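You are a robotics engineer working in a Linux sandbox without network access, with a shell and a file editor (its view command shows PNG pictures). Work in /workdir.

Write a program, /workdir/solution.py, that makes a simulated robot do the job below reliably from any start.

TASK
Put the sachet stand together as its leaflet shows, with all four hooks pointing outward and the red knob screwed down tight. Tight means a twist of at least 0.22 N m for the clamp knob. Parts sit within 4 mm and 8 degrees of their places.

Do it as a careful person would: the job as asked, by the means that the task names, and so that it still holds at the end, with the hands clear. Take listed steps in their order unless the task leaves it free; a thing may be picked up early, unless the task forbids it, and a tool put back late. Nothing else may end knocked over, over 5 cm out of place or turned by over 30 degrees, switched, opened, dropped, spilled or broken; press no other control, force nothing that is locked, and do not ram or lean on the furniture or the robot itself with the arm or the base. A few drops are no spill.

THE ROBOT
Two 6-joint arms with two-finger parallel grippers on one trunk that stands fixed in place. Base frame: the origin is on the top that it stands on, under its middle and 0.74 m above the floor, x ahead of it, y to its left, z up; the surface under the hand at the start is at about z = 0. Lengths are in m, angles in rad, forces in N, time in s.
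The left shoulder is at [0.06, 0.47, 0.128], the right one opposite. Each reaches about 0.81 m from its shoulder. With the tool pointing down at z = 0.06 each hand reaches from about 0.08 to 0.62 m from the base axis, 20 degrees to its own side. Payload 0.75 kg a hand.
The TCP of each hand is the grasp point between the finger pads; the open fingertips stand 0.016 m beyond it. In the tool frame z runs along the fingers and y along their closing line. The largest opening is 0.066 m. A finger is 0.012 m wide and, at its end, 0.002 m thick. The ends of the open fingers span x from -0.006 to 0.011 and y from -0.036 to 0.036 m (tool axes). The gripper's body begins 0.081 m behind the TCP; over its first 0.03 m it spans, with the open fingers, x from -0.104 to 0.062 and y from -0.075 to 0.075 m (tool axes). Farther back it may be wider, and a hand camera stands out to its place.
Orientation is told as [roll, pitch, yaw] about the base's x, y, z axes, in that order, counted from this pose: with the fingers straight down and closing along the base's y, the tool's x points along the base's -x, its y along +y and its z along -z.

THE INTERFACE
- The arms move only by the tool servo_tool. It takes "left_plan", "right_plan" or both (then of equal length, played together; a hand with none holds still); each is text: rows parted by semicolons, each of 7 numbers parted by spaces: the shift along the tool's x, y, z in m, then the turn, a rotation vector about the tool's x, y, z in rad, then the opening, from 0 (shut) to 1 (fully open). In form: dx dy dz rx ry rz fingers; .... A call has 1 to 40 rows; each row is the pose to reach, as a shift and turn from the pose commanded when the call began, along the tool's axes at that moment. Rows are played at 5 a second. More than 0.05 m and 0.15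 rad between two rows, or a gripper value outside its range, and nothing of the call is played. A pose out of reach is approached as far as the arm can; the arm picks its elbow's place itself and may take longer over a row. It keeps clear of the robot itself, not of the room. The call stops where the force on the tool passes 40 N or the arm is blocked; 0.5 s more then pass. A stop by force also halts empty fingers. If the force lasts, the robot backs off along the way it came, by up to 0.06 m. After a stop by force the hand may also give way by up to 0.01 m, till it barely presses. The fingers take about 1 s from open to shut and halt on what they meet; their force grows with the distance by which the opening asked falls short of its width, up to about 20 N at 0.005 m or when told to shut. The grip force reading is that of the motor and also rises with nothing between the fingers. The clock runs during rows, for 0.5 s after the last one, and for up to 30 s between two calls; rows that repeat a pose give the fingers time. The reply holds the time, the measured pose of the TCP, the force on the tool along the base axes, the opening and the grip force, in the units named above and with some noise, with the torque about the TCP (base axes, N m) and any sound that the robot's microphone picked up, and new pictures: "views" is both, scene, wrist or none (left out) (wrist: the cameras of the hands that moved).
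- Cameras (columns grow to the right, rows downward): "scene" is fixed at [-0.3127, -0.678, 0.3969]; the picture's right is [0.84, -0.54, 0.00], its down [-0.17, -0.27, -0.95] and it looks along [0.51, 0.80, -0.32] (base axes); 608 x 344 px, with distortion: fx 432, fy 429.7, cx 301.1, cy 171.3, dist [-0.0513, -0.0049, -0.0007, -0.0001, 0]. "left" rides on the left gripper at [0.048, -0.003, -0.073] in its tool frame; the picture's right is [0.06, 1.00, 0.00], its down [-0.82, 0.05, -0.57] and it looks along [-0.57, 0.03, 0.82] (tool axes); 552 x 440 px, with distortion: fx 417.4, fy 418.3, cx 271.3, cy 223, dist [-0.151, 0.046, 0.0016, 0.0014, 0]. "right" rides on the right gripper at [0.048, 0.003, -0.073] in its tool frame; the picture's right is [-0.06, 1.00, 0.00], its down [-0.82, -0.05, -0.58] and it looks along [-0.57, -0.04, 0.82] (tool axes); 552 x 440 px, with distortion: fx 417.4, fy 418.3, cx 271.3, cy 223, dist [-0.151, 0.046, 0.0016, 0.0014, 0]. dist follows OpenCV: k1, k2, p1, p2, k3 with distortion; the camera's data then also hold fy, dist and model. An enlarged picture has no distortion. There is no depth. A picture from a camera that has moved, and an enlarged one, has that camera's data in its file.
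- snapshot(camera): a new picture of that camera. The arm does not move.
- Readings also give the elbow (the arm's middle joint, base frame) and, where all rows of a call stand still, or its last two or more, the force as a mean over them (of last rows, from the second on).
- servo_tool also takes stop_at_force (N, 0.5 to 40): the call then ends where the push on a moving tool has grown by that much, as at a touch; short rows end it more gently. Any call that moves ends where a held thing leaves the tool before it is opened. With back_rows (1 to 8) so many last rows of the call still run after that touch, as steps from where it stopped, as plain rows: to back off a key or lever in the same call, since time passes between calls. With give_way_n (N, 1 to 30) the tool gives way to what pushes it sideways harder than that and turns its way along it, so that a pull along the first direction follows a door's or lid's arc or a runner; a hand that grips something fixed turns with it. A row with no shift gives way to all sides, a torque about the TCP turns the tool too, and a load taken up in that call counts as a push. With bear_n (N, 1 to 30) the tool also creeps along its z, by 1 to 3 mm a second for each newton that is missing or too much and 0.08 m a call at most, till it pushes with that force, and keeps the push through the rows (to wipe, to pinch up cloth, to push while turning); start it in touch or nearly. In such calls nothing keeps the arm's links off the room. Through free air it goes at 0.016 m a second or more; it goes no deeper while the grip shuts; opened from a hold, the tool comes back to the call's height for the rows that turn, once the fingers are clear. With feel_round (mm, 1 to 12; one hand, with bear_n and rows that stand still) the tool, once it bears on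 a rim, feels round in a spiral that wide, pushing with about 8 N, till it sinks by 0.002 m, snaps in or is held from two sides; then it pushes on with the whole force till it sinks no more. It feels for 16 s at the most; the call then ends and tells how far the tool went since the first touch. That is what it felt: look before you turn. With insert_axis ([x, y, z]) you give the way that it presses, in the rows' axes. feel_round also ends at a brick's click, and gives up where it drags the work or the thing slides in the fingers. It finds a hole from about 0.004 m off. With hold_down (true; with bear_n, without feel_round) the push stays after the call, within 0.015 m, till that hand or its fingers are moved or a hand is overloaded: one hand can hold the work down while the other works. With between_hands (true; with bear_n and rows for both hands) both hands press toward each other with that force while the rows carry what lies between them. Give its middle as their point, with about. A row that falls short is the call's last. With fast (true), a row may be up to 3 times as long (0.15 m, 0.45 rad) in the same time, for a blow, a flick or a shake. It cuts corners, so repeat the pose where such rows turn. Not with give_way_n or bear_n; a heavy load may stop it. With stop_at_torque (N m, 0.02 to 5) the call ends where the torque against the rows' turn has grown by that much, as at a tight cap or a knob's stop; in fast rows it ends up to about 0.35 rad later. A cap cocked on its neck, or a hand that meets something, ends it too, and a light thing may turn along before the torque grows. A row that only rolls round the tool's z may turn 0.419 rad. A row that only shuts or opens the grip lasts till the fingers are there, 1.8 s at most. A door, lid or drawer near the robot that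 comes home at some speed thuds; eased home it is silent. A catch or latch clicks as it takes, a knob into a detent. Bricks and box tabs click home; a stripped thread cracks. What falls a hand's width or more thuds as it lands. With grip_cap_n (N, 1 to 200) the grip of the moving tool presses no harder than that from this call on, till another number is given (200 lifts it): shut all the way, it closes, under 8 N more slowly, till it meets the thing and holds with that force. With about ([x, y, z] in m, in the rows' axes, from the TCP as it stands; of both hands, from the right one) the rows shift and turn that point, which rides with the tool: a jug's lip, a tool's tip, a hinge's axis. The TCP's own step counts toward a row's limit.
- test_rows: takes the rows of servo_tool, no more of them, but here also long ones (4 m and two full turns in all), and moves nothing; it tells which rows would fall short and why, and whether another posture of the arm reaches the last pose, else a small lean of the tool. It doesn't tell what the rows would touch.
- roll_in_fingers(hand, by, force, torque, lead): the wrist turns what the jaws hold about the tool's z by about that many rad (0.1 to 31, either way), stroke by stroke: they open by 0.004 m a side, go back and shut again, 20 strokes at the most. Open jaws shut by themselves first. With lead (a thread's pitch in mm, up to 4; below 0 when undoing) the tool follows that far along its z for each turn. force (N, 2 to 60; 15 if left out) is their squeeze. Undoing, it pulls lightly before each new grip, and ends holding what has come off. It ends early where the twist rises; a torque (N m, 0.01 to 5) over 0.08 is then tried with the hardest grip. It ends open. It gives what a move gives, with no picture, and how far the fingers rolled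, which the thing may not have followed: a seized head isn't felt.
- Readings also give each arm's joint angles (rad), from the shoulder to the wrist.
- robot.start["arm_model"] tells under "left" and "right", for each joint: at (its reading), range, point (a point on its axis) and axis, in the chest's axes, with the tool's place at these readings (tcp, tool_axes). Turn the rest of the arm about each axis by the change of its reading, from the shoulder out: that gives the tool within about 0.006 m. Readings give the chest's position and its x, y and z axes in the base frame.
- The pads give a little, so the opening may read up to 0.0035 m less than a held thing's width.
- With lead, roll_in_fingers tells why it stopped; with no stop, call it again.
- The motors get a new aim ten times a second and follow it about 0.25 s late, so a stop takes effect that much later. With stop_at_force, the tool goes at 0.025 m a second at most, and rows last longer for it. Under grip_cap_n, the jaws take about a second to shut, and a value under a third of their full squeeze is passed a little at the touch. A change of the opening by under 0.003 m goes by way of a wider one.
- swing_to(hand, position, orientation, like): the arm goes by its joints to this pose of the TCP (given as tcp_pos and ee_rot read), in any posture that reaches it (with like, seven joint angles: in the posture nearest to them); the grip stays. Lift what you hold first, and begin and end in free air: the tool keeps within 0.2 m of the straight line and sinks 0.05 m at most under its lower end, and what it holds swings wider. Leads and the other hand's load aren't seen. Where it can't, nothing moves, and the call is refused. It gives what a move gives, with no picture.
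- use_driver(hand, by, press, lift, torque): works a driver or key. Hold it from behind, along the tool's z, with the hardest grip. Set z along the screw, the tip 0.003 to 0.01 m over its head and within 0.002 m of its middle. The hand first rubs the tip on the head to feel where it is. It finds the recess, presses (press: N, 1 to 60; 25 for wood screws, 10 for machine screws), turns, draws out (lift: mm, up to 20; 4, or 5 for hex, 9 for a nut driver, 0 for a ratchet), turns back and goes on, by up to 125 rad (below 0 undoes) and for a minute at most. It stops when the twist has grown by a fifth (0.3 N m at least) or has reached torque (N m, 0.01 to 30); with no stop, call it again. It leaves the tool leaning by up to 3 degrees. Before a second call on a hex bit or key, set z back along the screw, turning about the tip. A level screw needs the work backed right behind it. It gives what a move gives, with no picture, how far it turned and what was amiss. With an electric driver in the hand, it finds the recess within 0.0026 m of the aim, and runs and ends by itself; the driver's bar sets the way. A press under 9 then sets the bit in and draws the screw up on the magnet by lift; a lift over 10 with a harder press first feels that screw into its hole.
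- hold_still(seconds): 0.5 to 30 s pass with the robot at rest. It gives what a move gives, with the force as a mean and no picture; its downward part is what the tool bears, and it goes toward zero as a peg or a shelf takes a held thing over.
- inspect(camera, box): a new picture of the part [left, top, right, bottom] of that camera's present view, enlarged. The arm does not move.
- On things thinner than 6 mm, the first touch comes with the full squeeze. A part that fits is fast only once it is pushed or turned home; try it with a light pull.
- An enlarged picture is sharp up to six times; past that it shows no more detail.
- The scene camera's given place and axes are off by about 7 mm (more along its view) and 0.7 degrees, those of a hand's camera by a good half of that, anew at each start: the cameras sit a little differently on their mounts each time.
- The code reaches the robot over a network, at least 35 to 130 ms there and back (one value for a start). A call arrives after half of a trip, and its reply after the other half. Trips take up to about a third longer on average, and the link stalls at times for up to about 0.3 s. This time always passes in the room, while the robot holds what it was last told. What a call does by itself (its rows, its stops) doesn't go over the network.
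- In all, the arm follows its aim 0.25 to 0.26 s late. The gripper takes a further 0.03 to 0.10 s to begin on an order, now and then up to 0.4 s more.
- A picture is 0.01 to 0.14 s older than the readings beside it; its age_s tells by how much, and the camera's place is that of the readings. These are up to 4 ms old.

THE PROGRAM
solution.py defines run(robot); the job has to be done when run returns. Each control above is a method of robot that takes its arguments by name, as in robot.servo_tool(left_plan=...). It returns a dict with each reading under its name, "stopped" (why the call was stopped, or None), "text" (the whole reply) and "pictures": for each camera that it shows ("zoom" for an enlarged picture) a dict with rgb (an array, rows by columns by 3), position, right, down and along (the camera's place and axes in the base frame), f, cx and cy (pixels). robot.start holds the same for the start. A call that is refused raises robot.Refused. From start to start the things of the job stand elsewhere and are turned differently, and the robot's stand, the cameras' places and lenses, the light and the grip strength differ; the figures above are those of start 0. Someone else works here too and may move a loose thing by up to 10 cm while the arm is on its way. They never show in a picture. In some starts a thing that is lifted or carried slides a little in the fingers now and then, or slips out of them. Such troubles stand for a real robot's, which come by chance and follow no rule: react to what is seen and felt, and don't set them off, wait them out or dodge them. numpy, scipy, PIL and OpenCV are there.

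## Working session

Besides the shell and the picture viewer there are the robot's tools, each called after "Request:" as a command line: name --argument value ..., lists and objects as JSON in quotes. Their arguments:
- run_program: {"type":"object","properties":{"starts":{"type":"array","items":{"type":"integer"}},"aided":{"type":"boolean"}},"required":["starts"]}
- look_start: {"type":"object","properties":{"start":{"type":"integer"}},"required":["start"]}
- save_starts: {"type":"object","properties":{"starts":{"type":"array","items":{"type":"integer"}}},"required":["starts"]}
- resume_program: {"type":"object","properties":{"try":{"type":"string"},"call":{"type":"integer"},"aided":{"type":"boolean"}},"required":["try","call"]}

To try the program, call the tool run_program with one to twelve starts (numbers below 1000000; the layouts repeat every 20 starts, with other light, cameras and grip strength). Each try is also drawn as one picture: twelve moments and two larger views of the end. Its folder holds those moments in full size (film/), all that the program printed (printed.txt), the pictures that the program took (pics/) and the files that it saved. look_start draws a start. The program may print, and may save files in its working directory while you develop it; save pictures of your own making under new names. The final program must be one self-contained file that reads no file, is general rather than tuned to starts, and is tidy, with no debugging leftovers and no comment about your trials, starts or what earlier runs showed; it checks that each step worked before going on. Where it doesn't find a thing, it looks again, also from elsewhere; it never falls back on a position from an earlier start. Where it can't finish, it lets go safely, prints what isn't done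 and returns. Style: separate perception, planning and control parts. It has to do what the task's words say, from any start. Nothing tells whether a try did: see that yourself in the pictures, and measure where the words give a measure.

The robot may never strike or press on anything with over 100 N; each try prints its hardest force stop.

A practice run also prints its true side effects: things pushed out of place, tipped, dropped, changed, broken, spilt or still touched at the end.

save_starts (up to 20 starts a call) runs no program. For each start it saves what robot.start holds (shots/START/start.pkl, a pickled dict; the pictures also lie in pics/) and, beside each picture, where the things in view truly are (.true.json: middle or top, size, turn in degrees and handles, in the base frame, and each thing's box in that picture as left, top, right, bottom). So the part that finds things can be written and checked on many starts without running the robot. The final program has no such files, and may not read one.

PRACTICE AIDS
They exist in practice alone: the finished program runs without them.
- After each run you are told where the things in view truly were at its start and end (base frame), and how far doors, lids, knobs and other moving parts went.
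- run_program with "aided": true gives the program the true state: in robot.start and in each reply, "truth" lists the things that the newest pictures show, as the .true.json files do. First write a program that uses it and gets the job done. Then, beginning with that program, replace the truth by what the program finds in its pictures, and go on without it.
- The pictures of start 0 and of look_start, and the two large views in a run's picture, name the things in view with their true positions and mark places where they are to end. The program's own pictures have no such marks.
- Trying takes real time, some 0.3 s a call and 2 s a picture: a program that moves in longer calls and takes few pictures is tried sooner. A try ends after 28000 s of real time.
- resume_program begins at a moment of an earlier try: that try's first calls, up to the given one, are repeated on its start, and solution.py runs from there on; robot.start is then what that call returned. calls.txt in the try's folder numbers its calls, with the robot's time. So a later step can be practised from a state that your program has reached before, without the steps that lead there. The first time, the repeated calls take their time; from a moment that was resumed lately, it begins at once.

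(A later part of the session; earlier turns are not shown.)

```bash
cd /workdir && cat src/50_planning.py src/70_control.py
```

```text
# ======================================================================================
# Planning: grasps and seats
# ======================================================================================


class Grasp:
    """The tool's pose in a part's axes. The pads meet the part at point, depth from their ends; all in mm."""

    def __init__(self, point, approach, closing, width, cost=0.0, fitting=True, depth=4.0, spare=7.0):
        axes = np.c_[np.cross(closing, approach), closing, approach]
        self.frame = pose(axes, np.multiply(point, MM)) @ shift(depth * MM * Z - FINGERTIP)
        self.width, self.opening = width * MM, (width + 2 * spare) * MM
        self.cost, self.fitting = cost, fitting  # only a fitting grasp serves to build the part in

    def grips(self, opening):
        return max(self.width - 5 * MM, 0.6 * MM) < opening < self.width + 4 * MM


def leaning(approach, towards, degrees):
    """An approach whose tail is tipped towards a direction."""
    return approach * np.cos(degrees * DEG) - towards * np.sin(degrees * DEG)


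def post_grasps():
    for quarter, lean, height in itertools.product(QUARTERS, (0, 20, -20, 40, -40, 65, -65, 90, -90), (116, 50)):
        side, closing = quarter[:3, 0], quarter[:3, 1]
        if height > 100 or abs(lean) > 30:
            yield Grasp((0, 0, height), leaning(-Z, side, lean), closing, 16, abs(lean - 10) / 100, height > 100,
                        8 - abs(lean) / 25, 9)


def hub_grasps():
    for quarter, lean, sign in itertools.product(QUARTERS, (0, 15, 30, 45, 70), (1, -1)):
        arm, closing = quarter[:3, 0], quarter[:3, 1]
        yield Grasp(30 * arm, leaning(-Z, arm, lean), sign * closing, 24, lean / 100, depth=4 - lean / 20)


def knob_grasps():
    for yaw in (np.arange(8) + 0.5) * 45 * DEG:
        side, closing = turn(Z, yaw)[:3, :2].T
        yield Grasp(37 * Z - FINGERTIP[0] / MM * side, -Z, closing, 34.3, depth=7, spare=9)
        for lean in (25, -25, 50, -50, 90, -90):
            yield Grasp(37 * Z, leaning(-Z, side, lean), closing, 34.3, 0.5, False, 5)
        for lean in (0, 25, -25, 50, -50, 90, -90):
            yield Grasp(12 * Z, leaning(Z, side, lean), closing, 21.6, abs(lean) / 200, False, 6)


def hook_grasps():
    for sign in (1, -1):
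        for lean in (-30, 0, 15, 30, 45):
            yield Grasp((0, 0, 11), leaning(-Z, X, lean), sign * Y, 14, 0.3 * (sign < 0), depth=5, spare=5)
        for roll, lean, x in itertools.product((0, 65, -65, 90, -90, 180), (-25, 0, 20, 40), (22, 62)):
            top, closing = turn(X, roll * DEG)[:3, 2], turn(X, roll * DEG)[:3, 1]
            if x > 50 or lean >= 0:
                cost = 0.3 + (sign > 0) * (x < 50) + 0.5 * (abs(roll) == 65) + abs(lean) / 100
                yield Grasp((x, 0, 9), leaning(-top, X, lean), sign * closing, 2.8, cost, x < 50, 3.5 - abs(lean) / 25)


class Joint:
    """How a kind of part is built in: its poses on its parent, and the way there in its own axes."""

    def __init__(self, grasps, seats, entry, tip=0.0, aside=0.0):
        self.grasps, self.seats = list(grasps), seats
        self.entry = entry  # height over the seat at which the part first meets its parent
        self.tip = tip * Z  # the point that leads the way
        self.hover = np.array([aside, 0, entry + 0.012])
        self.start = np.array([aside / 10, 0, entry + 0.0025])


JOINTS = {
    POST: Joint(post_grasps(), [shift(SOCKET_FLOOR * Z) @ quarter for quarter in QUARTERS], SOCKET_TOP - SOCKET_FLOOR),
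    HUB: Joint(hub_grasps(), [shift((POST_SHOULDER + HUB_HALF) * Z) @ quarter for quarter in QUARTERS],
               POST_LENGTH - POST_SHOULDER, -HUB_HALF),
    KNOB: Joint(knob_grasps(), [shift((HUB_HALF + THREAD_LENGTH) * Z) @ quarter for quarter in QUARTERS[::2]],
                POST_LENGTH - POST_SHOULDER - 2 * HUB_HALF - THREAD_LENGTH),
    HOOK: Joint(hook_grasps(), [quarter @ shift(SLOT_RADIUS, 0, HUB_HALF) for quarter in QUARTERS],
                TAB_LENGTH, -TAB_LENGTH, 0.008),
}


# ======================================================================================
# Planning: who takes what, and by which way
# ======================================================================================

STAND_OFF = 0.06  # from where a hand looks at a thing before it takes it
LIFT = 0.035 * Z
TRANSIT_ROOM = 0.018
HANDOVER_COST, RELAY_COST = 4.0, 6.0


def apart(a, b, room):
    room += a.margin + b.margin
    for one, other in ((a, b), (b, a)):
        into = inv(other.frame) @ one.frame
        centre = apply(into, one.shape.centre)
        solids = [solid for solid in other.shape.solids if solid.gap(centre) < one.shape.radius + room]
        if not solids:
            return True
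        points = apply(into, one.shape.probes)
        if any(solid.gap(points).min() < room for solid in solids):
            return False
    return True


def touched(bodies, others, room=0.0):
    """Yield those of the others that come nearer than room to one of the bodies."""
    if others:
        (here, sizes), (there, other_sizes) = (
            (np.array([body.centre for body in group]), np.array([body.shape.radius + body.margin for body in group]))
            for group in (bodies, others))
        near = np.linalg.norm(there[:, None] - here, axis=2) < other_sizes[:, None] + sizes + room
        for other, row in zip(others, near):
            if any(close and not apart(body, other, room) for body, close in zip(bodies, row)):
                yield other


def clear(bodies, others, room=0.0):
    return next(touched(bodies, others, room), None) is None


def cheapest(choices):
    """The entry of least cost, which comes first in each; None if all cost infinitely much."""
    return min((choice for choice in choices if choice[0] < np.inf), key=lambda choice: choice[0], default=None)


def by_cost(costs):
    return sorted(costs.items(), key=lambda item: item[1])


def random_frames(count, low, high, rotation_vectors):
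    frames = np.tile(IDENTITY, (count, 1, 1))
    frames[:, :3, :3], frames[:, :3, 3] = rotations(rotation_vectors), RANDOM.uniform(low, high, (count, 3))
    return frames


class Planner:
    """A way is a hand with a grasp."""

    def __init__(self, world):
        self.world = world
        self.doubts = {}  # what is added to the cost of ways that have failed

    def doubt(self, hand, grasp):
        self.doubts[hand, grasp] = self.doubts.get((hand, grasp), 0) + 0.7

    def obstacles(self, *without):
        return [TABLE, *self.world.things(*without)]

    @staticmethod
    def approaches(hand, tools, lift):
        """Postures at each of some poses, halfway back, at the stand-off and lifted, and the cost of each four."""
        nearby = np.stack([tools, tools @ shift(-STAND_OFF / 2 * Z), tools @ shift(-STAND_OFF * Z), shift(lift) @ tools], 1)
        postures, costs = hand.postures(nearby, np.array([4, 14, 16, 10]) * DEG)
        smooth = np.abs(postures - postures[:, :1]).max((1, 2)) < 1.0
        return postures, np.where(smooth, costs @ (0.6, 0.1, 0.1, 0.2), np.inf)

    def hindrance(self, hand, postures, opening, things, maybe=(), slack=0.0):
        """Cost of the things near an approach, and which of the things that may be there are in its way."""
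        blockers = set()
        for k, q in enumerate(postures):
            bodies = hand.bodies(q, FULL_OPENING if k == 2 else opening)
            for group, room in ((bodies[:2], -1.5 * MM - slack), (bodies[2:], -slack)):
                if not clear(group, things, room):
                    return np.inf, blockers
                blockers.update(touched(group, [thing for thing in maybe if thing not in blockers], room))
        bodies = hand.bodies(postures[0], opening)
        upright = [thing for thing in things if thing not in (TABLE, self.world.board)]
        return 0.6 * (not clear(bodies[:2], upright, 1 * MM)) + 0.4 * (not clear(bodies[2:], things, 6 * MM)), blockers

    def ways(self, grasps, frame, lift, things, maybe=()):
        """The ways of holding a part at a pose, each with its cost and its blockers."""
        found = {}
        for hand in self.world.hands:
            tools = frame @ np.array([grasp.frame for grasp in grasps])
            for grasp, postures, cost in zip(grasps, *self.approaches(hand, tools, lift)):
                if cost < np.inf:
                    more, blockers = self.hindrance(hand, postures, grasp.opening, things, maybe)
                    if more < np.inf:
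                        found[hand, grasp] = cost + more + grasp.cost + self.doubts.get((hand, grasp), 0), blockers
        return found

    def starts(self, part, things, maybe=()):
        return self.ways(JOINTS[part.kind].grasps, part.frame, LIFT, things, maybe)

    def finishes(self, kind, goal, things, maybe=()):
        joint = JOINTS[kind]
        return self.ways([grasp for grasp in joint.grasps if grasp.fitting], goal, goal[:3, :3] @ joint.hover, things, maybe)

    def final_costs(self, part, goals):
        """For each way that can take a part to one of the goals, what that costs."""
        costs = {}
        for goal in goals:
            for way, (cost, _) in self.finishes(part.kind, goal, self.obstacles(part)).items():
                costs[way] = min(cost, costs.get(way, np.inf))
        return costs

    @functools.lru_cache(maxsize=None)
    def compatible(self, giving, taking):
        """Whether a hand can come to one grasp while the other hand is at another, and whether that one can leave."""
        gripper = self.world.hands[0].gripper
        return all(clear(gripper(moving.frame @ shift(-back * Z), moving.opening), gripper(still.frame, still.width), 1 * MM)
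                   for moving, still in ((taking, giving), (giving, taking)) for back in (0, STAND_OFF / 2, STAND_OFF))

    def onward(self, way, finishes):
        """Cost of getting a part that is held in a way to its seat: straight, through the other hand or by the table."""
        best = min(finishes.get(way, np.inf), RELAY_COST + min(finishes.values(), default=np.inf))
        for (hand, grasp), cost in by_cost(finishes):
            if cost + HANDOVER_COST >= best:
                break
            if hand is not way[0] and self.compatible(way[1], grasp):
                return cost + HANDOVER_COST
        return best

    def next_pick(self, parts, goals):
        """The part to take next, the way and the index of its goal, so that the parts after it stay within reach."""
        things = self.obstacles(*parts)
        seated = [Body(parts[0].shape, goal) for goal in goals]
        maybe = [*parts, *seated] if len(parts) > 1 else []
        ways = {part: self.starts(part, things, [other for other in maybe if other is not part]) for part in parts}
        for body in seated:
            ways[body] = self.finishes(parts[0].kind, body.frame, things, [other for other in maybe if other is not body])

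        @functools.lru_cache(maxsize=None)
        def rest(loose, free):
            if not loose:
                return 0.0,
            present, choices = loose | set(seated) - free, []
            for part, body in itertools.product(sorted(loose, key=parts.index), sorted(free, key=seated.index)):
                starts, finishes = ({way: cost for way, (cost, blockers) in ways[end].items()
                                     if not blockers & present - {part}} for end in (part, body))
                best = cheapest((cost + self.onward(way, finishes), way) for way, cost in by_cost(starts)[:25])
                if best:
                    later = rest(loose - {part}, free - {body})
                    choices.append((1.05 * best[0] + (later[0] if later else 50 * len(loose)), part, best[1], seated.index(body)))
            return cheapest(choices)

        choice = rest(frozenset(parts), frozenset(seated))
        if not choice:
            raise Setback(f"no hand can take the {parts[0].kind.name} to its place")
        log("plan", round(choice[0], 1), choice[1].kind.name, choice[2][0].side, gname(choice[2][1]), "goal", choice[3])  #D
        return choice[1:]

    def placing(self, hand, goals):
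        """Index of the goal that suits a hand's present hold best, or None if it suits none."""
        hover, things = JOINTS[hand.load.kind].hover, self.obstacles(hand.load)
        choices = []
        for k, goal in enumerate(goals if hand.grasp.fitting else []):
            (postures,), (cost,) = self.approaches(hand, (goal @ inv(hand.grip))[None], goal[:3, :3] @ hover)
            if cost < np.inf:
                choices.append((cost + self.hindrance(hand, postures, hand.grasp.opening, things, slack=2.5 * MM)[0], k))
        best = cheapest(choices)

    def screwing(self):
        """The way that suits best for turning the knob where it is."""
        knob = self.world.knob
        best = cheapest((cost, way) for way, (cost, _) in self.finishes(KNOB, knob.frame, self.obstacles(knob)).items())
        if not best:
            raise Setback("no hand can reach the knob")
        return best[1]

    def meeting(self, giver, finishes):
        """The taker's grasp and the giver's pose for passing a part from hand to hand, or None."""
        taker, part, count = self.world.other(giver), giver.load, 8000
        tools = random_frames(count, (0.14, -0.22, 0.15), (0.4, 0.22, 0.38), Rotation.random(count, RANDOM).as_rotvec())
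        giving, giving_costs = self.approaches(giver, tools, 0 * Z)
        things = self.obstacles(part)
        for (hand, grasp), _ in by_cost(finishes):
            if hand is taker and self.compatible(giver.grasp, grasp):
                taking, costs = self.approaches(taker, tools @ giver.grip @ grasp.frame, 0 * Z)
                costs += giving_costs + 4 * tools[:, 2, 3]
                for k in np.argsort(costs)[:min(60, np.isfinite(costs).sum())]:
                    near, far = ([giver.bodies(giving[k, i]), taker.bodies(taking[k, i], FULL_OPENING)] for i in (0, 2))
                    if (clear(near[0][2:], near[1][2:], 0.012) and clear(near[0], far[1]) and clear(near[1][2:], far[0])
                            and clear([Body(part.shape, tools[k] @ giver.grip), *sum(near + far, [])], things, 0.025)):
                        return grasp, tools[k]
        return None

    def resting_place(self, hand, finishes):
        """Where to set a load down so that it can be taken up again in one of the finishing ways, or just safely."""
        part, world, count = hand.load, self.world, 3000
        things = self.obstacles(part)
        stances = RANDOM.integers(len(part.kind.stances), size=count)
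        frames = random_frames(count, (0.08, -0.3, 0), (0.45, 0.3, 0), RANDOM.uniform(-np.pi, np.pi, (count, 1)) * Z)
        frames[:, 2, 3] = world.level(frames[:, :3, 3])
        frames = frames @ np.array(part.kind.stances)[stances]
        putting, costs = self.approaches(hand, frames @ inv(hand.grip), LIFT)
        costs += part.kind.wobbles[stances]
        frames, putting, costs = (column[np.isfinite(costs)] for column in (frames, putting, costs))
        onward = {way: self.onward(way, finishes) for way in itertools.product(world.hands, JOINTS[part.kind].grasps)}
        choices = [(cost + 50, k, None, None) for k, cost in enumerate(costs)]
        for (taker, grasp), later in by_cost(onward):
            if later < RELAY_COST + min(finishes.values(), default=0):
                taking, more = self.approaches(taker, frames @ grasp.frame, LIFT)
                more += costs + later + grasp.cost + self.doubts.get((taker, grasp), 0)
                choices += [(more[k], k, (taker, taking[k], grasp.opening), grasp) for k in np.flatnonzero(np.isfinite(more))]

        @functools.lru_cache(maxsize=None)
        def fits(k):
            body = Body(part.shape, frames[k])
            around = np.concatenate([apply(body.frame, part.shape.points) + 0.012 * side for side in (X, -X, Y, -Y)])
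            levels = np.r_[world.level(around), world.level(body.centre)]
            return (np.ptp(levels) == 0 and clear([body], things[1:3] + things[4:], 0.02)
                    and clear([body.moved(shift(0.005 * Z))], [world.board])
                    and self.hindrance(hand, putting[k], hand.grasp.opening, things, slack=1.5 * MM)[0] < 0.5)

        for _, k, taking, _ in sorted(choices, key=lambda choice: choice[0]):
            if fits(k) and (not taking or self.hindrance(*taking, things)[0] < 0.5):
                return frames[k]
        raise Setback(f"there is no place to put the {part.kind.name} down")

    def route(self, hand, goal):
        """Postures that take an arm, with its load, to a goal posture without touching anything."""
        start = hand.q
        obstacles = self.obstacles(hand.load) + self.world.other(hand).bodies()
        ends = [hand.tool_at(start), hand.tool_at(goal)]

        def free(q):
            tool = hand.tool_at(q)
            way = min(distance(tool, end) + 0.1 * np.linalg.norm(tool[:3, :3] - end[:3, :3]) for end in ends)
            load = [Body(hand.load.shape, tool @ hand.grip)] if hand.load else []
            return way < 5 * MM or clear(hand.bodies(q) + load, obstacles, min(TRANSIT_ROOM, 0.25 * way - 4 * MM))

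        def passable(a, b):
            count = int(np.abs(b - a) @ (0.6, 0.6, 0.5, 0.25, 0.25, 0.12) / 0.015) + 2
            return all(free(a + (b - a) * share) for share in RANDOM.permutation(np.linspace(0, 1, count)))

        def raised(q, angle):
            return np.clip(q - np.array([0, angle, 0, 0, 0, 0]), LOWEST, HIGHEST)

        def detours():
            for angle in (0.15, 0.3, 0.55):
                yield from ([raised(start, angle)], [raised(goal, angle)], [raised(start, angle), raised(goal, angle)])
            for _ in range(300):
                yield [np.clip(raised(q, RANDOM.uniform(0, 0.7)) + RANDOM.normal(0, 0.25, 6), LOWEST, HIGHEST)
                       for q in (start, goal)]

        for vias in itertools.chain([[]], detours()):
            corners = [start, *vias, goal]
            if all(map(free, vias)) and all(passable(a, b) for a, b in zip(corners, corners[1:])):
                return corners[1:]
        raise Setback(f"the {hand.side} arm finds no free way")

# ======================================================================================
# Control
# ======================================================================================

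LAGS = np.array([[2, 34, 15, 2, 3, 2], [-2, 4, 0, -2, -3, -3]]) * 1e-3  # reading less aim: going down, going up
LAG_DOUBT = np.array([6, 22, 22, 8, 10, 8]) * 1e-3
ROW_SHIFT, ROW_TURN, ROW_ROLL = 0.042, 0.135, 0.4
ROWS_PER_CALL = 40


class Arm:
    """Drives one hand. Friction makes each joint trail its aim, so the aims lead by lags learnt on the way."""

    def __init__(self, robot, hand, hands):
        self.robot, self.hand, self.hands = robot, hand, hands
        self.aim = None  # commanded joint angles, while they are known
        self.opening = FULL_OPENING
        self.lags = LAGS.copy()
        self.way_out = None  # while the hand is close to things, the pose to which it has to go straight back

    def call(self, control, **arguments):
        try:
            reply = getattr(self.robot, control)(**arguments)
        except self.robot.Refused as refusal:
            self.aim = None
            raise Setback(f"the {self.hand.side} arm refused a move: {refusal}") from refusal
        for hand in self.hands:
            hand.read(reply)
        return reply

    def take_aim(self):
        """Rows count from the commanded pose, so command a known one where the arm stands."""
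        aim = self.hand.q - self.lags.mean(0)
        tool = self.hand.nominal_tool(aim)
        self.call("swing_to", hand=self.hand.side, position=tool[:3, 3].tolist(), like=np.insert(aim, 2, 0).tolist(),
                  orientation=Rotation.from_matrix(tool[:3, :3] @ DOWN).as_euler("xyz").tolist())
        self.aim = aim

    def present_aim(self):
        if self.aim is None:
            self.take_aim()
        return self.aim

    def play(self, aims, **options):
        for first in range(0, len(aims), ROWS_PER_CALL):
            batch = aims[first:first + ROWS_PER_CALL]
            back = inv(self.hand.nominal_tool(self.present_aim()))
            rows = [(*twist_of(back @ self.hand.nominal_tool(aim)), self.opening / FULL_OPENING) for aim in batch]
            plan = "; ".join(" ".join(f"{number:.6f}" for number in row) for row in rows)
            reply = self.call("servo_tool", **{f"{self.hand.side}_plan": plan}, views="none", **options)
            self.aim = batch[-1]
            if reply["stopped"] or "reach" in reply["text"] or np.abs(self.hand.q - self.aim).max() > 0.25:
                log(reply["text"])  #D
                self.aim = None
                raise Setback(f"the {self.hand.side} arm stopped: {reply['stopped'] or 'it fell short'}")

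    def paced(self, corners, speed):
        """Aims for the rows along a line through joint angles, easing in and out."""
        line = np.vstack([np.linspace(a, b, 12) for a, b in zip(corners, corners[1:])])
        tools = [self.hand.nominal_tool(q) for q in line]
        moves = np.array([twist_of(inv(a) @ b) for a, b in zip(tools, tools[1:])])
        rows = np.maximum(np.linalg.norm(moves[:, :3], axis=1) / ROW_SHIFT, np.linalg.norm(moves[:, 3:], axis=1) / ROW_TURN)
        gone = np.r_[0, np.cumsum(rows / speed + 1e-9)]
        for count in itertools.count(1):
            pace = np.minimum(np.minimum(np.arange(1, count + 1) * 0.45, np.arange(count, 0, -1) * 0.35), 1)
            if pace.sum() >= gone[-1]:
                times = np.cumsum(pace) * gone[-1] / pace.sum()
                return list(np.transpose([np.interp(times, gone, angles) for angles in line.T]))

    def learn_lags(self, rising, joints):
        seen = np.clip(self.hand.q - self.aim, LAGS[rising, range(6)] - LAG_DOUBT, LAGS[rising, range(6)] + LAG_DOUBT)
        self.lags[rising, range(6)] += 0.75 * joints * (seen - self.lags[rising, range(6)])

    def travel(self, postures, speed=1.0, free=True):
        """Go through postures; free says that nothing is touched on the way."""
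        corners, last = [self.present_aim()], self.hand.q
        lag = last - self.aim
        for q in postures:
            rising, moving = (q > last).astype(int), np.abs(q - last) > 0.002
            lag = np.where(moving, self.lags[rising, range(6)], lag)
            corners.append(q - lag)
            last = q
        self.play(self.paced(corners, speed))
        if free:
            self.learn_lags(rising, moving)

    def glide(self, tool, speed=0.5, free=True):
        """Take the tool to a pose along a straight line."""
        count = int(distance(self.hand.tool, tool) / 0.025) + 1
        postures = self.hand.joints([blend(self.hand.tool, tool, (k + 1) / count) for k in range(count)])
        if (np.minimum(postures - LOWEST, HIGHEST - postures) < -0.1).any():
            raise Setback(f"the {self.hand.side} arm cannot reach that far")
        self.travel(postures, speed, free)

    def leave(self):
        tool, self.way_out = self.way_out, None
        if tool is not None:
            self.glide(tool, 0.3)

    def roll(self, angle):
        """Turn the last joint alone."""
        end = self.present_aim() + np.eye(6)[5] * self.hand.signs[5] * angle
        self.play(np.linspace(self.aim, end, int(abs(angle) / ROW_ROLL) + 2)[1:])

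    def error(self, tool, point):
        """What is missing to a pose: the shift of a point, given in the tool's axes, and the turn; in the base's axes."""
        return np.r_[apply(tool, point) - apply(self.hand.tool, point), twist_of(tool @ inv(self.hand.tool))[3:]]

    def nudge(self, tool, point):
        """One small step towards a pose, by as few joints as may be and minding the point more than the turn."""
        weights = np.array([1, 1, 0.6, 0.06, 0.06, 0.06])
        slopes = self.hand.jacobian(self.hand.q, apply(self.hand.tool, point)) * weights[:, None]
        damping = np.diag([0.03, 0.04, 0.04, 0.03, 0.02, 0.01]) ** 2
        step = np.linalg.solve(slopes.T @ slopes + damping, slopes.T @ (self.error(tool, point) * weights))
        rising, moving = (step > 0).astype(int), np.abs(step) * np.linalg.norm(slopes, axis=0) > 0.12 * MM
        aim = np.where(moving, self.hand.q + step - self.lags[rising, range(6)], self.present_aim())
        self.play(self.paced([self.aim, np.maximum(aim, LOWEST - 0.05)], 0.15))
        self.learn_lags(rising, moving)

    def settle(self, tool, point=FINGERTIP, within=(0.7, 1.2), tries=4):
        """Bring the tool to a nearby pose, to within so many mm sideways and in height."""
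        tool = self.hand.eased(tool, point)
        for _ in range(tries):
            error = self.error(tool, point)
            if (np.hypot(*error[:2]) < within[0] * MM and abs(error[2]) < within[1] * MM
                    and np.linalg.norm(error[3:]) < 0.8 * DEG):
                break
            self.nudge(tool, point)
        log("   settled", self.hand.side, (self.error(tool, point) * 1e3).round(1))  #D

    def set_fingers(self, opening):
        self.opening = float(np.clip(opening, 0, FULL_OPENING))
        self.play([self.present_aim()] * 2)
```

```bash
cd /workdir && cat src/80_task.py
```

```text
# ======================================================================================
# The job: moving about and handling the parts
# ======================================================================================

# Poses of the left hand, mirrored for the right: place, the camera's heading, the tool's lean and where it leans to.
WATCH_POSE = ((0.24, 0.34, 0.29), -88, 26, -88)
SURVEY_POSES = [((0.22, 0.33, 0.3), -70, 0, 0), ((0.33, 0.16, 0.29), 70, 28, -50), ((0.27, 0.14, 0.28), -70, 14, -30),
                ((0.2, 0.16, 0.28), -115, 15, -150), ((0.27, 0.3, 0.29), 175, 8, 60), WATCH_POSE]
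LAST_LOOK = 0.02  # how far short of a grasp a hand checks its aim


def viewpoint(hand, place, yaw, lean, towards):
    mirror = np.sign(hand.shoulder[1])
    axis = np.cross(turn(Z, mirror * towards * DEG)[:3, 0], Z)
    return shift(np.multiply(place, (1, mirror, 1))) @ turn(axis, lean * DEG) @ turn(Z, mirror * yaw * DEG) @ pose(DOWN)


class Handling:
    def __init__(self, robot):
        self.world = World(robot.start)
        self.eyes = Eyes(robot, self.world)
        self.planner = Planner(self.world)
        self.arms = {hand: Arm(robot, hand, self.world.hands) for hand in self.world.hands}

    def move(self, hand, tool):
        self.arms[hand].leave()
        self.arms[hand].travel(self.planner.route(hand, hand.joints(tool)), 0.6 if hand.load else 1.0)

    def park(self, hand):
        tool = viewpoint(hand, *WATCH_POSE)
        if distance(hand.tool, tool) > 0.03:
            self.move(hand, tool)
        if not hand.load and self.arms[hand].opening < FULL_OPENING:
            self.arms[hand].set_fingers(FULL_OPENING)

    def tour(self):
        """Go to each of the survey poses and yield the hand and its view."""
        for hand in self.world.hands:
            for place in SURVEY_POSES:
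                self.move(hand, viewpoint(hand, *place))
                self.eyes.steady()
                yield hand, self.eyes.view(hand)

    def survey(self):
        """Calibrate the arms and the cameras on the board, and find the parts."""
        world, eyes = self.world, self.eyes
        calibration = Calibration(world, eyes.scene_camera)
        for hand in world.hands:
            calibration.add_fingers(hand, eyes.lenses[hand.side])
            self.move(hand, viewpoint(hand, *SURVEY_POSES[0]))
        view = eyes.view()
        view.camera = eyes.scene_camera
        find_furniture(world, view)
        calibration.add(view)
        for hand, view in self.tour():
            calibration.add(view, hand)
        log("offsets", [(hand.offsets.angles / DEG).round(1) for hand in world.hands])  #D
        for part in (*world.hooks, world.knob, world.hub):
            search(world, part, calibration.views, calibration.views)
        shot(calibration.views, world.things(), world.things(), "survey")  #D

    def find(self, part):
        """Look for a loose part from where the hands rest, then from all around."""
        for hand in self.world.hands:
            self.park(hand)
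        self.eyes.steady()
        views = [self.eyes.view(hand) for hand in self.world.hands] + [self.eyes.view()]
        if not search(self.world, part, views, views, SURE):
            for _, view in self.tour():
                views.append(view)
                if search(self.world, part, [view], views, SURE):
                    break
            else:
                search(self.world, part, views, views)
        shot(views, [part], self.world.things(), "find")  #D
        for hand in self.world.hands:
            self.park(hand)

    def take(self, hand, part, grasp):
        """Go to a part, correct the aim by eye on the way in and grip it."""
        arm = self.arms[hand]
        self.move(hand, part.frame @ grasp.frame @ shift(-STAND_OFF * Z))
        arm.set_fingers(FULL_OPENING)
        arm.way_out = hand.tool
        for back, speed, within in ((LAST_LOOK, 0.5, (1.5, 2.5)), (0.0, 0.25, (0.9, 0.9))):
            self.eyes.steady()
            self.eyes.follow_part(part, self.eyes.view(hand))
            tool = part.frame @ grasp.frame @ shift(-back * Z)
            if back:
                arm.set_fingers(grasp.opening)
            arm.glide(tool, speed)
            arm.settle(tool, within=within, tries=3)
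        arm.set_fingers(0)
        log("closed", hand.side, round(hand.opening * 1e3, 1), round(grasp.width * 1e3, 1))  #D
        if not grasp.grips(hand.opening):
            arm.set_fingers(grasp.opening)
            raise Setback(f"the fingers missed the {part.kind.name}")
        offset = twist_of(inv(hand.tool) @ part.frame @ grasp.frame) * (1, 0, 1, 0, 1, 0)
        hand.load, hand.grasp, hand.grip = part, grasp, frame_of(offset) @ inv(grasp.frame)

    def let_go(self, hand):
        arm = self.arms[hand]
        hand.load, arm.way_out = None, hand.tool @ shift(-STAND_OFF * Z)
        arm.set_fingers(hand.grasp.opening)
        arm.leave()

    def check_load(self, hand):
        self.eyes.steady()
        if not self.eyes.follow_load(hand, self.eyes.view(hand)):
            raise Setback(f"the {hand.load.kind.name} is not seen in the hand")

    def pick(self, hand, part, grasp):
        self.park(self.world.other(hand))
        self.take(hand, part, grasp)
        self.arms[hand].way_out = shift(LIFT) @ hand.tool
        self.arms[hand].leave()
        self.check_load(hand)

    def hand_over(self, giver, grasp, tool):
        taker, part = self.world.other(giver), giver.load
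        self.park(taker)
        self.move(giver, tool)
        self.check_load(giver)
        giver.load = None
        try:
            self.take(taker, part, grasp)
        except Setback:
            giver.load, part.frame = part, giver.tool @ giver.grip
            self.planner.doubt(taker, grasp)
            raise
        self.arms[taker].way_out = None
        self.let_go(giver)
        self.check_load(taker)
        self.park(giver)

    def set_down(self, hand, frame):
        arm, part = self.arms[hand], hand.load
        self.park(self.world.other(hand))
        self.move(hand, shift(LIFT) @ frame @ inv(hand.grip))
        self.eyes.steady()
        self.eyes.follow_load(hand, self.eyes.view(hand))
        arm.way_out, tool = hand.tool, frame @ inv(hand.grip)
        arm.glide(shift(8 * MM * Z) @ tool, 0.25)
        arm.settle(shift(8 * MM * Z) @ tool, within=(2, 1.5), tries=2)
        arm.glide(shift(-2 * MM * Z) @ tool, 0.1, free=False)
        self.let_go(hand)
        part.frame = self.world.rested(part.kind, part.frame)


# ======================================================================================
# The job: building parts in
# ======================================================================================

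STROKE = 5.5  # how far the wrist turns the knob with one grip
TIGHT, TIGHT_ENOUGH = 0.38, 0.3  # readings of the twist, which include the wrist's friction
WRIST_STIFFNESS = 12.8  # N m per rad


class Insertion:
    """Takes the part in a hand into a seat on its parent."""

    def __init__(self, handling, hand, parent, seat):
        self.handling, self.hand, self.parent, self.seat = handling, hand, parent, seat
        self.arm, self.part, self.joint = handling.arms[hand], hand.load, JOINTS[hand.load.kind]

    def tool(self, offset):
        """The hand's pose with the part at an offset from its seat."""
        tool = self.parent.frame @ self.seat @ shift(offset) @ inv(self.hand.grip)
        return self.hand.eased(tool, apply(self.hand.grip, self.joint.tip))

    def look(self):
        """Where the part's tip truly is, counted from where it has to end."""
        if not self.handling.eyes.line_up(self.hand, apply(self.part.frame, self.joint.tip)):
            raise Setback(f"the {self.part.kind.name} is not seen in the hand")
        log("miss", ((apply(inv(self.parent.frame @ self.seat) @ self.part.frame, self.joint.tip) - self.joint.tip) * 1e3).round(1), tw(inv(self.parent.frame @ self.seat) @ self.part.frame)[3:])  #D
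        return apply(inv(self.parent.frame @ self.seat) @ self.part.frame, self.joint.tip) - self.joint.tip

    def line_up(self):
        self.look()
        for _ in range(4):
            self.arm.settle(self.tool(self.joint.start), apply(self.hand.grip, self.joint.tip), (0.5, 1.2), 5)
            miss = self.look() - self.joint.start
            if np.hypot(*miss[:2]) < 0.9 * MM and miss[2] < 2.5 * MM:
                break

    def sink(self):
        """Lower the part until it is home; tells whether it got there."""
        self.arm.glide(self.tool(self.joint.start - 9 * MM * Z), 0.08, free=False)
        for push in (2 * MM, 5 * MM, 9 * MM):
            self.arm.glide(self.tool(-push * Z), 0.15, free=False)
            height = self.look()[2]
            if height < SEATED or height > self.joint.entry - 3 * MM:
                break
        return height < SEATED

    def run(self):
        self.handling.park(self.handling.world.other(self.hand))
        self.handling.move(self.hand, self.tool(self.joint.hover))
        for _ in range(3):
            self.arm.way_out = self.tool(self.joint.hover)
            self.line_up()
            if self.sink():
                return
            self.arm.glide(self.tool(self.joint.start + 4 * MM * Z), 0.15)
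        raise Setback(f"the {self.part.kind.name} does not go home")


class Threading(Insertion):
    """Sets the knob on the stud with the wrist wound back, so that the first stroke catches the thread."""

    def run(self):
        roll = self.hand.roll(self.hand.joints(self.tool(0 * Z)))
        self.seat = self.seat @ turn(Z, roll + STROKE / 2)
        super().run()
        self.arm.roll(STROKE)


class Job(Handling):
    def next_step(self):
        """The parts that come next in the leaflet, their parent and the seats that are still free."""
        world = self.world
        for part, parent in ((world.post, world.foot), (world.hub, world.post), (world.knob, world.hub)):
            if not part.parent:
                return [part], parent, JOINTS[part.kind].seats
        taken = [id(hook.seat) for hook in world.hooks if hook.parent]
        return ([hook for hook in world.hooks if not hook.parent], world.hub,
                [seat for seat in JOINTS[HOOK].seats if id(seat) not in taken])

    def confirm(self, hand, part, parent):
        """Count a part as built in if it is seen in its seat."""
        if self.eyes.sits(hand, part, parent, JOINTS[part.kind].entry):
            part.parent = parent
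        return part.parent is parent

    def deliver(self, hand, parent, seats):
        """Build a hand's load in, or else pass it on to a hold that allows that."""
        part = hand.load
        if part.kind is HOOK and any(seat is part.seat for seat in seats):
            seats = [part.seat]
        goals = [parent.frame @ seat for seat in seats]
        choice = self.planner.placing(hand, goals)
        if choice is None:
            finishes = self.planner.final_costs(part, goals)
            meeting = self.planner.meeting(hand, finishes)
            log("pass on", len(finishes), meeting and gname(meeting[0]))  #D
            if meeting:
                self.hand_over(hand, *meeting)
            else:
                self.set_down(hand, self.planner.resting_place(hand, finishes))
            return
        part.seat = seats[choice]
        (Threading if part.kind is KNOB else Insertion)(self, hand, parent, part.seat).run()
        self.let_go(hand)
        if not self.confirm(hand, part, parent):
            raise Setback(f"the {part.kind.name} is not seen in its seat")

    def turn_home(self, hand, gap):
        """One stroke on the knob, in small steps where it nears the hub; tells whether it has come tight."""
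        arm = self.arms[hand]
        free_run = np.clip((gap - 0.4 * MM) / THREAD_PITCH * 2 * np.pi, 0, STROKE)
        twists = []
        for angle in [free_run] + [0.15] * int((STROKE - free_run) / 0.15):
            arm.roll(angle)
            twists.append(hand.twist)
            if hand.twist > TIGHT or sum(twist > TIGHT_ENOUGH for twist in twists) > 3:
                log("twists", np.round(twists, 2))  #D
                return True
        log("twists", np.round(twists, 2))  #D
        return False

    def centre_play(self, hand):
        """Tightening leaves the post against one side of its socket; ease it back without loosening the knob."""
        self.arms[hand].roll(-hand.twist / WRIST_STIFFNESS)
        for _ in range(3):
            if hand.twist > -0.04:
                self.arms[hand].roll(-1.5 * DEG)
                log("back", round(hand.twist, 2))  #D

    def tighten(self):
        world, knob = self.world, self.world.knob
        hand, grasp = self.planner.screwing()
        arm, gaps = self.arms[hand], []
        self.park(world.other(hand))
        self.move(hand, knob.frame @ grasp.frame @ shift(-STAND_OFF * Z))
        arm.way_out = hand.tool
        while len(gaps) < 4 or gaps[-1] < gaps[-4] - THREAD_PITCH / 2:
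            arm.set_fingers(0.9 * FULL_OPENING)
            arm.roll(-STROKE / 2 - hand.roll(arm.present_aim()))
            gaps.append(self.eyes.knob_gap(hand))
            axis, height = world.hub.frame[:3, 2], grasp.frame[2, 3]
            tool = pose(aligning(hand.tool[:3, 2], -axis)[:3, :3] @ hand.tool[:3, :3], apply(knob.frame, height * Z))
            arm.way_out = tool @ shift(-STAND_OFF * Z)
            if distance(hand.tool, tool) > 0.01:
                arm.glide(tool, 0.3)
            arm.settle(tool, 0 * Z, (0.8, 1.5), 3)
            arm.set_fingers(0)
            if not grasp.grips(hand.opening):
                break
            hand.load, hand.grasp, hand.grip = knob, grasp, inv(hand.tool) @ knob.frame
            try:
                arm.glide(shift(-5 * MM * Z) @ hand.tool, 0.2, free=False)
                world.knob_tight = self.turn_home(hand, gaps[-1]) and gaps[-1] < 2 * THREAD_PITCH
                if world.knob_tight:
                    self.centre_play(hand)
                    break
            finally:
                hand.load, arm.way_out = None, hand.tool @ shift(-STAND_OFF * Z)
                arm.set_fingers(0.9 * FULL_OPENING)
        arm.set_fingers(0.9 * FULL_OPENING)
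        arm.leave()
        if not world.knob_tight:
            self.planner.doubt(hand, grasp)
            raise Setback("the knob does not come tight")
        self.eyes.knob_gap(hand)

    def advance(self):
        """Do the next thing that the state of the work calls for."""
        world = self.world
        if world.knob.parent and not world.knob_tight:
            return self.tighten()
        parts, parent, seats = self.next_step()
        for hand in world.hands:
            if hand.load:
                return self.deliver(hand, parent, seats)
        for part in parts:
            if part.frame is None and part.searches < 2:
                part.searches += 1
                if part.seat is not None:
                    for hand in world.hands:
                        self.park(hand)
                    if any(self.confirm(hand, part, parent) for hand in world.hands):
                        return None
                return self.find(part) if part.frame is None else None
        parts = [part for part in parts if part.frame is not None]
        if not parts:
            raise Impasse("a part cannot be found")
        part, (hand, grasp), choice = self.planner.next_pick(parts, [parent.frame @ seat for seat in seats])
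        part.searches, part.seat = 0, seats[choice]
        try:
            return self.pick(hand, part, grasp)
        except Setback:
            self.planner.doubt(hand, grasp)
            raise

    def recover(self):
        """Get the hands clear and find out what they still hold."""
        for hand in self.world.hands:
            self.arms[hand].leave()
        for hand in self.world.hands:
            if hand.load:
                self.eyes.steady()
                if not hand.grasp.grips(hand.opening):
                    hand.load.frame, hand.load = None, None
                elif not self.eyes.follow_load(hand, self.eyes.view(hand)):
                    self.put_aside(hand)

    def put_aside(self, hand):
        """Let go of a load close above a free place, however it is held."""
        part = hand.load
        self.park(self.world.other(hand))
        self.move(hand, shift(0.012 * Z) @ self.planner.resting_place(hand, {}) @ inv(hand.grip))
        self.let_go(hand)
        part.frame = None

    def review(self):
        """Look at the finished stand from where the hands rest; a hook that has left its slot counts as loose again."""
        for hand in self.world.hands:
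            self.park(hand)
        for hook in self.world.hooks:
            hook.parent = None
            any(self.confirm(hand, hook, self.world.hub) for hand in self.world.hands)

    def assemble(self):
        self.survey()
        troubled = False
        for _ in range(MOST_STEPS):
            checkpoint(self, "step")  #D
            try:
                if troubled:
                    troubled = False
                    self.recover()
                if self.world.undone():
                    self.advance()
                else:
                    self.review()
                    if not self.world.undone():
                        return
            except Setback as setback:
                log("SETBACK", setback)  #D
                troubled = True

    def withdraw(self):
        """Put down what is still held and take the hands away."""
        for hand in self.world.hands:
            try:
                if hand.load:
                    self.put_aside(hand)
                self.park(hand)
            except Setback as setback:
                print(f"The {hand.side} hand could not withdraw: {setback}.")


MOST_STEPS = 70


def run(robot):
    job = Job(robot)
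    try:
        job.assemble()
    except (Setback, Impasse) as reason:
        print(f"Giving up: {reason}.")
    job.withdraw()
    if job.world.undone():
        print(f"Not done: {', '.join(job.world.undone())}.")
```

```bash
cd /workdir && cat dev/wrap.py dev/replay.py dev/mock.py dev/lib.py dev/stack.py dev/truth.py
```

```text
# ---- development wrapper (not part of the final program)
import pickle as _pickle, time as _time, traceback as _tb
np.set_printoptions(precision=3, suppress=True, linewidth=200, legacy="1.25")
_T = [0.0, 0, 0]
_LOG = open("log.txt", "w")
def log(*a): print("[%3d %5.1f]" % (_T[1], _T[0]), *a, flush=True, file=_LOG)
def gname(g): return '[%d,%d,%d|%.1f,%.1f,%.1f|x%+.1f]'%(*(apply(g.frame,FINGERTIP)*1e3).round(),*g.frame[:3,2],g.frame[0,0])
def tw(T): t = twist_of(T); return np.r_[t[:3] * 1e3, t[3:] / DEG].round(1)
def shot(views, bodies, blockers, label):
    ims = []
    for view in views:
        im = view.rgb.copy()
        for b in bodies:
            if b.frame is None: continue
            o = view.outline(b, blockers, 5).match(2)
            if not len(o.pixels): continue
            for p, t, e in zip(o.pixels, o.trust, np.abs(o.misfit()[0])):
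                c = (0, 255, 0) if t > .5 and e < 1.2 else (0, 200, 255) if t > .3 and e < 2 else (255, 0, 255)
                cv2.circle(im, tuple((p * 8).astype(int)), 7, c, -1, cv2.LINE_AA, 3)
        im = cv2.resize(im, None, fx=440 / max(im.shape[0], 440), fy=440 / max(im.shape[0], 440), interpolation=cv2.INTER_AREA)[:, :608]
        ims.append(np.pad(im, ((0, 440 - im.shape[0]), (0, 0 if len(views) < 5 else 608 - im.shape[1]), (0, 0))))
    if len(ims) > 4:
        ims += [ims[0] * 0] * (-len(ims) % 4); im = np.vstack([np.hstack(ims[k:k + 4]) for k in range(0, len(ims), 4)])
    else: im = np.hstack(ims)
    _T[2] += 1
    cv2.imwrite("s%03d_%02d_%s.jpg" % (_T[1], _T[2], label), im[..., ::-1], [1, 92])
class _Recorder:
    def __init__(s, robot, start):
        s._r = robot; s.start = start; s.Refused = robot.Refused; s.calls = [("start", {}, s.slim(start))]; s.last = start
    def slim(s, rep):
        rep = dict(rep)
        if rep.get("pictures"):
            rep["pictures"] = {k: {**p, "rgb": cv2.imencode(".png", p["rgb"], [16, 1])[1].tobytes()} for k, p in rep["pictures"].items()}
        return rep
    def __getattr__(s, name):
        def call(**kw):
            _T[1] += 1
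            try: rep = getattr(s._r, name)(**kw)
            except s.Refused as e:
                s.calls.append((name, kw, str(e))); raise
            s.calls.append((name, kw, s.slim(rep))); _T[0] = rep.get("time_s", _T[0]); s.last = rep
            return rep
        return call
_SKIP = ("shape", "kind")
def _pack(job, v):
    w = job.world
    for k, p in enumerate(w.parts):
        if v is p: return ("part#", k)
    for k, h in enumerate(w.hands):
        if v is h: return ("hand#", k)
    if isinstance(v, Grasp): return ("grasp#", vars(v))
    if isinstance(v, Offsets): return ("offsets#", v.angles)
    if isinstance(v, Body): return ("body#", v.frame)
    return v
def _unpack(job, v):
    if isinstance(v, tuple) and isinstance(v[0], str) and v[0].endswith("#"):
        if v[0] == "part#": return job.world.parts[v[1]]
        if v[0] == "hand#": return job.world.hands[v[1]]
        if v[0] == "body#": return Body(None, v[1])
        if v[0] == "offsets#": o = Offsets(); o.angles = v[1]; return o
        g = Grasp.__new__(Grasp); vars(g).update(v[1]); return g
    return v
def _objects(job): return [job, job.eyes, *job.world.parts, *job.world.hands, *job.arms.values()]
def checkpoint(job, name=""):
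    state = [{k: _pack(job, v) for k, v in vars(o).items() if k not in ("shape", "kind", "robot", "world", "eyes", "planner", "arms", "hands", "lenses")} for o in _objects(job)]
    _pickle.dump((state, _T[1]), open("ck%03d.pkl" % _T[1], "wb")); log("CHECKPOINT", name)
def restore(job):
    if not globals().get("RESUME"): return False
    state, _T[1] = _pickle.load(open("/workdir/runs/%s/ck%03d.pkl" % RESUME, "rb"))
    for o, d in zip(_objects(job), state): vars(o).update({k: _unpack(job, v) for k, v in d.items()})
    return True
_run = run
def run(robot):
    start = robot.start
    if globals().get("RESUME"):
        start = _pickle.load(open("/workdir/runs/%s/calls.pkl" % RESUME[0], "rb"))[0][2]
        start["pictures"] = {k: {**p, "rgb": cv2.imdecode(np.frombuffer(p["rgb"], np.uint8), 1)} for k, p in start["pictures"].items()}
    rec = _Recorder(robot, start); t = _time.process_time()
    try: _run(rec)
    except Exception:
        log(_tb.format_exc()); print(_tb.format_exc()[-300:])
    finally:
        log("cpu %.0f s, pictures %d" % (_time.process_time() - t, sum(len(c[2].get("pictures") or ()) for c in rec.calls if isinstance(c[2], dict))))
        _pickle.dump(rec.calls, open("calls.pkl", "wb"))
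# offline replay of recorded calls from a checkpoint:  job=replay('012_start4',167); then call perception code
exec(open('/workdir/dev/lib.py').read())
_w=open('/workdir/dev/wrap.py').read()
exec(_w[_w.index('_SKIP ='):_w.index('def checkpoint')])
class Replay:
    class Refused(Exception): pass
    def __init__(s,run):
        s.C=calls_of(glob.glob('/workdir/runs/'+run+'*')[0]); s.start=fat(s.C[0][2]); s.k=0
        s.first=sum(1 for l in open(glob.glob('/workdir/runs/'+run+'*')[0]+'/calls.txt') if l[:1].isdigit() or l.strip()[:1].isdigit())-(len(s.C)-1)
    def goto(s,call): s.k=call-s.first
    def __getattr__(s,name):
        def call(**kw):
            s.k+=1
            while s.C[s.k][0]!=name or ('camera' in kw and s.C[s.k][1]['camera']!=kw['camera']): s.k+=1
            return fat(s.C[s.k][2])
        return call
def replay(run,ck,call=None):
    R=Replay(run); job=Job(R)
    state,n=pickle.load(open(glob.glob('/workdir/runs/'+run+'*')[0]+'/ck%03d.pkl'%ck,'rb'))
    for o,d in zip(_objects(job),state): vars(o).update({k:_unpack(job,v) for k,v in d.items()})
    R.goto(ck if call is None else call); job.R=R
    return job
# kinematic dry run of the whole job from truth; perception and servo are ideal
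exec(open('/workdir/dev/lib.py').read())
CEN={'hook':(41.5,0,3.5),'knob':(0,0,23.5),'post':(0,0,82.5),'foot':(0,0,24),'hub':(0,0,0),'board':(0,0,8),'leaflet':(0,0,133)}
def truth_world(w,s,rng):
    things=json.load(open(f'/workdir/shots/{s%20}/pics/000_scene.true.json'))['things']
    for p in w.parts:
        t=next((t for t in things if p.kind.name in t['name']),None)
        if t is None: print('no truth',p.kind.name); continue
        things.remove(t); yaw=t['yaw']+(90 if p.kind in(BOARD,FOOT,POST,LEAFLET) else 0); R=turn(Z,yaw*DEG)
        if p.kind is KNOB and t['tilt']>90: R=R@turn(X,np.pi)
        if p.kind is HOOK: R=R@(turn(X,rng.choice([-1,1])*np.pi/2) if t['tilt']>45 else turn(Y,t['tilt']*DEG))
        p.frame=shift(t['centre'])@R@shift(-np.array(CEN[p.kind.name])*MM)
        if p.kind is BOARD: p.frame[2,3]=.009
        if p.kind is HUB or p.kind is HOOK and t['tilt']>5: p.frame=w.rested(p.kind,p.frame)
OUT=[]; V=os.environ.get('V')
def log(*a):
    if V: print(*a)
    if a[0]=='plan': OUT.append('| %s %s %s'%(a[2],a[3][0].upper(),a[1]))
    if a[0]=='pass on': OUT.append('>hand' if a[2] else '>table')
    if a[0]=='SETBACK': OUT.append('!!'+str(a[1]))
def play(s,aims,**o):
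    s.aim=aims[-1]; s.hand.follow(s.hand.nominal_tool(s.aim)); s.hand.twist=.4; s.hand.opening=s.opening; ROWS[0]+=len(aims)+3
    assert (np.abs(aims)[:,[0,3,5]]<3.05).all(),aims
ROWS=[0]; LAGS*=0; Arm.play=play; Arm.take_aim=lambda s:setattr(s,'aim',s.hand.q); Grasp.grips=lambda s,o:True
Eyes.steady=lambda s:None; Eyes.view=lambda s,*a:None; Eyes.follow_part=lambda *a:None; Eyes.follow_load=lambda *a:True; Eyes.line_up=lambda *a:True
def sits(s,hand,part,parent,entry): part.frame=parent.frame@part.seat; return True
def gap(s,hand): k=s.world.knob; k.seat=shift(HUB_HALF*Z); k.frame=s.world.hub.frame@k.seat; return 0
Eyes.sits=sits; Eyes.knob_gap=gap
class R:
    def __init__(s,n): s.start=pickle.load(open(f'/workdir/shots/{n%20}/start.pkl','rb'))
def mock(s,alter=None):
    OUT.clear(); ROWS[0]=0; t=time.time(); job=Job(R(s)); truth_world(job.world,s,np.random.default_rng(s))
    if alter: alter(job.world)
    job.survey=lambda:[job.park(h) for h in job.world.hands]; job.find=lambda p:None
    try: job.assemble()
    except Impasse as e: OUT.append('IMPASSE')
    print(s,' '.join(OUT[:24]),job.world.undone() or '','cpu %.0f motion %.0f'%(time.time()-t,ROWS[0]/5),flush=True); return job
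MOST_STEPS=26
if __name__=='__main__':
    for s in map(int,sys.argv[1:]): mock(s)
import glob,pickle,sys,os,json,time
os.environ.setdefault('OPENBLAS_NUM_THREADS','1')
for _f in sorted(glob.glob('/workdir/src/[0-9]*.py')): exec(compile(open(_f).read(),_f,'exec'))
np.set_printoptions(precision=3,suppress=True,linewidth=190)
from PIL import Image
def log(*a): print(*a)
campose=camera_frame
def draw(view,bodies,blockers=(),scale=1,reach=2,label='',screens=False):
    im=cv2.resize(view.rgb,None,fx=scale,fy=scale,interpolation=cv2.INTER_CUBIC)
    if screens:
        m=cv2.resize(view.unscreened(),None,fx=scale,fy=scale,interpolation=0); im[m==0]=im[m==0]*.7+np.array([0,0,76])
    for b in bodies:
        if b.frame is None: continue
        o=Outline(view,b,[*view.screens,*blockers],4).match(reach)
        if not len(o.pixels): continue
        e=np.abs(o.misfit()[0])
        for p,t,ee in zip(o.pixels,o.trust,e):
            c=(0,255,0) if t>.5 and ee<1 else (0,200,255) if t>.3 and ee<2 else (255,0,255)
            cv2.circle(im,tuple((((p+.5)*scale-.5)*8).astype(int)),8 if scale>1 else 6,c,-1,cv2.LINE_AA,3)
    cv2.putText(im,label,(4,14),0,.5,(255,0,255),1,cv2.LINE_AA)
    return im
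def sheet(ims,out='/workdir/tmp/a.png',cols=3,scale=1):
    if scale!=1: ims=[cv2.resize(i,None,fx=scale,fy=scale,interpolation=cv2.INTER_AREA) for i in ims]
    h=max(i.shape[0] for i in ims);w=max(i.shape[1] for i in ims);cols=min(cols,len(ims))
    W=np.zeros((h*((len(ims)+cols-1)//cols),w*cols,3),np.uint8)
    for k,i in enumerate(ims): W[k//cols*h:k//cols*h+i.shape[0],k%cols*w:k%cols*w+i.shape[1]]=i
    Image.fromarray(W).save(out)
def gname(g): return '[%d,%d,%d|%.1f,%.1f,%.1f|x%+.1f]'%(*(apply(g.frame,FINGERTIP)*1e3).round(),*g.frame[:3,2],g.frame[0,0])
def tw(T): t=twist_of(T); return np.r_[t[:3]*1e3,t[3:]/DEG].round(1)
def fat(rep):
    if isinstance(rep,dict) and rep.get('pictures'):
        rep=dict(rep); rep['pictures']={k:{**p,'rgb':cv2.imdecode(np.frombuffer(p['rgb'],np.uint8),1)} for k,p in rep['pictures'].items()}
    return rep
def calls_of(run): return pickle.load(open(run+'/calls.pkl','rb'))
def shot(*a): pass
def checkpoint(*a): pass
#!/usr/bin/env python3
"""stack.py run pattern... [scale=] -> tmp/a.png"""
import sys,glob
from PIL import Image
args=sys.argv[2:]; sc=1
if args[-1].startswith('x'): sc=float(args.pop()[1:])
fs=[f for p in args for f in sorted(glob.glob(f'/workdir/runs/{sys.argv[1]}*/s{p}*.jpg'))]
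ims=[Image.open(f) for f in fs]; print([f.split('/')[-1] for f in fs])
x=y=h=0; pos=[]
for i in ims:
    if x and x+i.width>1800: x=0;y+=h;h=0
    pos.append((x,y)); x+=i.width; h=max(h,i.height)
W=Image.new('RGB',(max(p[0]+i.width for p,i in zip(pos,ims)),y+h))
for p,i in zip(pos,ims): W.paste(i,p)
W.resize((int(W.width*sc),int(W.height*sc)),Image.LANCZOS).save('/workdir/tmp/a.png')
#!/usr/bin/env python3
"""truth.py RUN [names]: prints the changes of the true places over an aided run"""
import pickle,sys,glob,numpy as np
C=pickle.load(open(glob.glob('/workdir/runs/'+sys.argv[1]+'*')[0]+'/calls.pkl','rb')); last={}
for k,(n,kw,r) in enumerate(C):
    if not isinstance(r,dict) or not r.get('truth'): continue
    T=r['truth']; T=T['things'] if isinstance(T,dict) else T
    for t in T:
        key=t.get('id',t['name'])
        if sys.argv[2:] and not any(s in t['name'] for s in sys.argv[2:]): continue
        v=np.r_[np.array(t['centre'])*1e3,t['yaw'],t.get('tilt',0)]
        L=last.setdefault(key,[])
        if not any(np.abs(v-u).max()<1.5 for u in L[-6:]) : L.append(v); print(k,'%.0f'%r.get('time_s',0),key,v.round(1))
```

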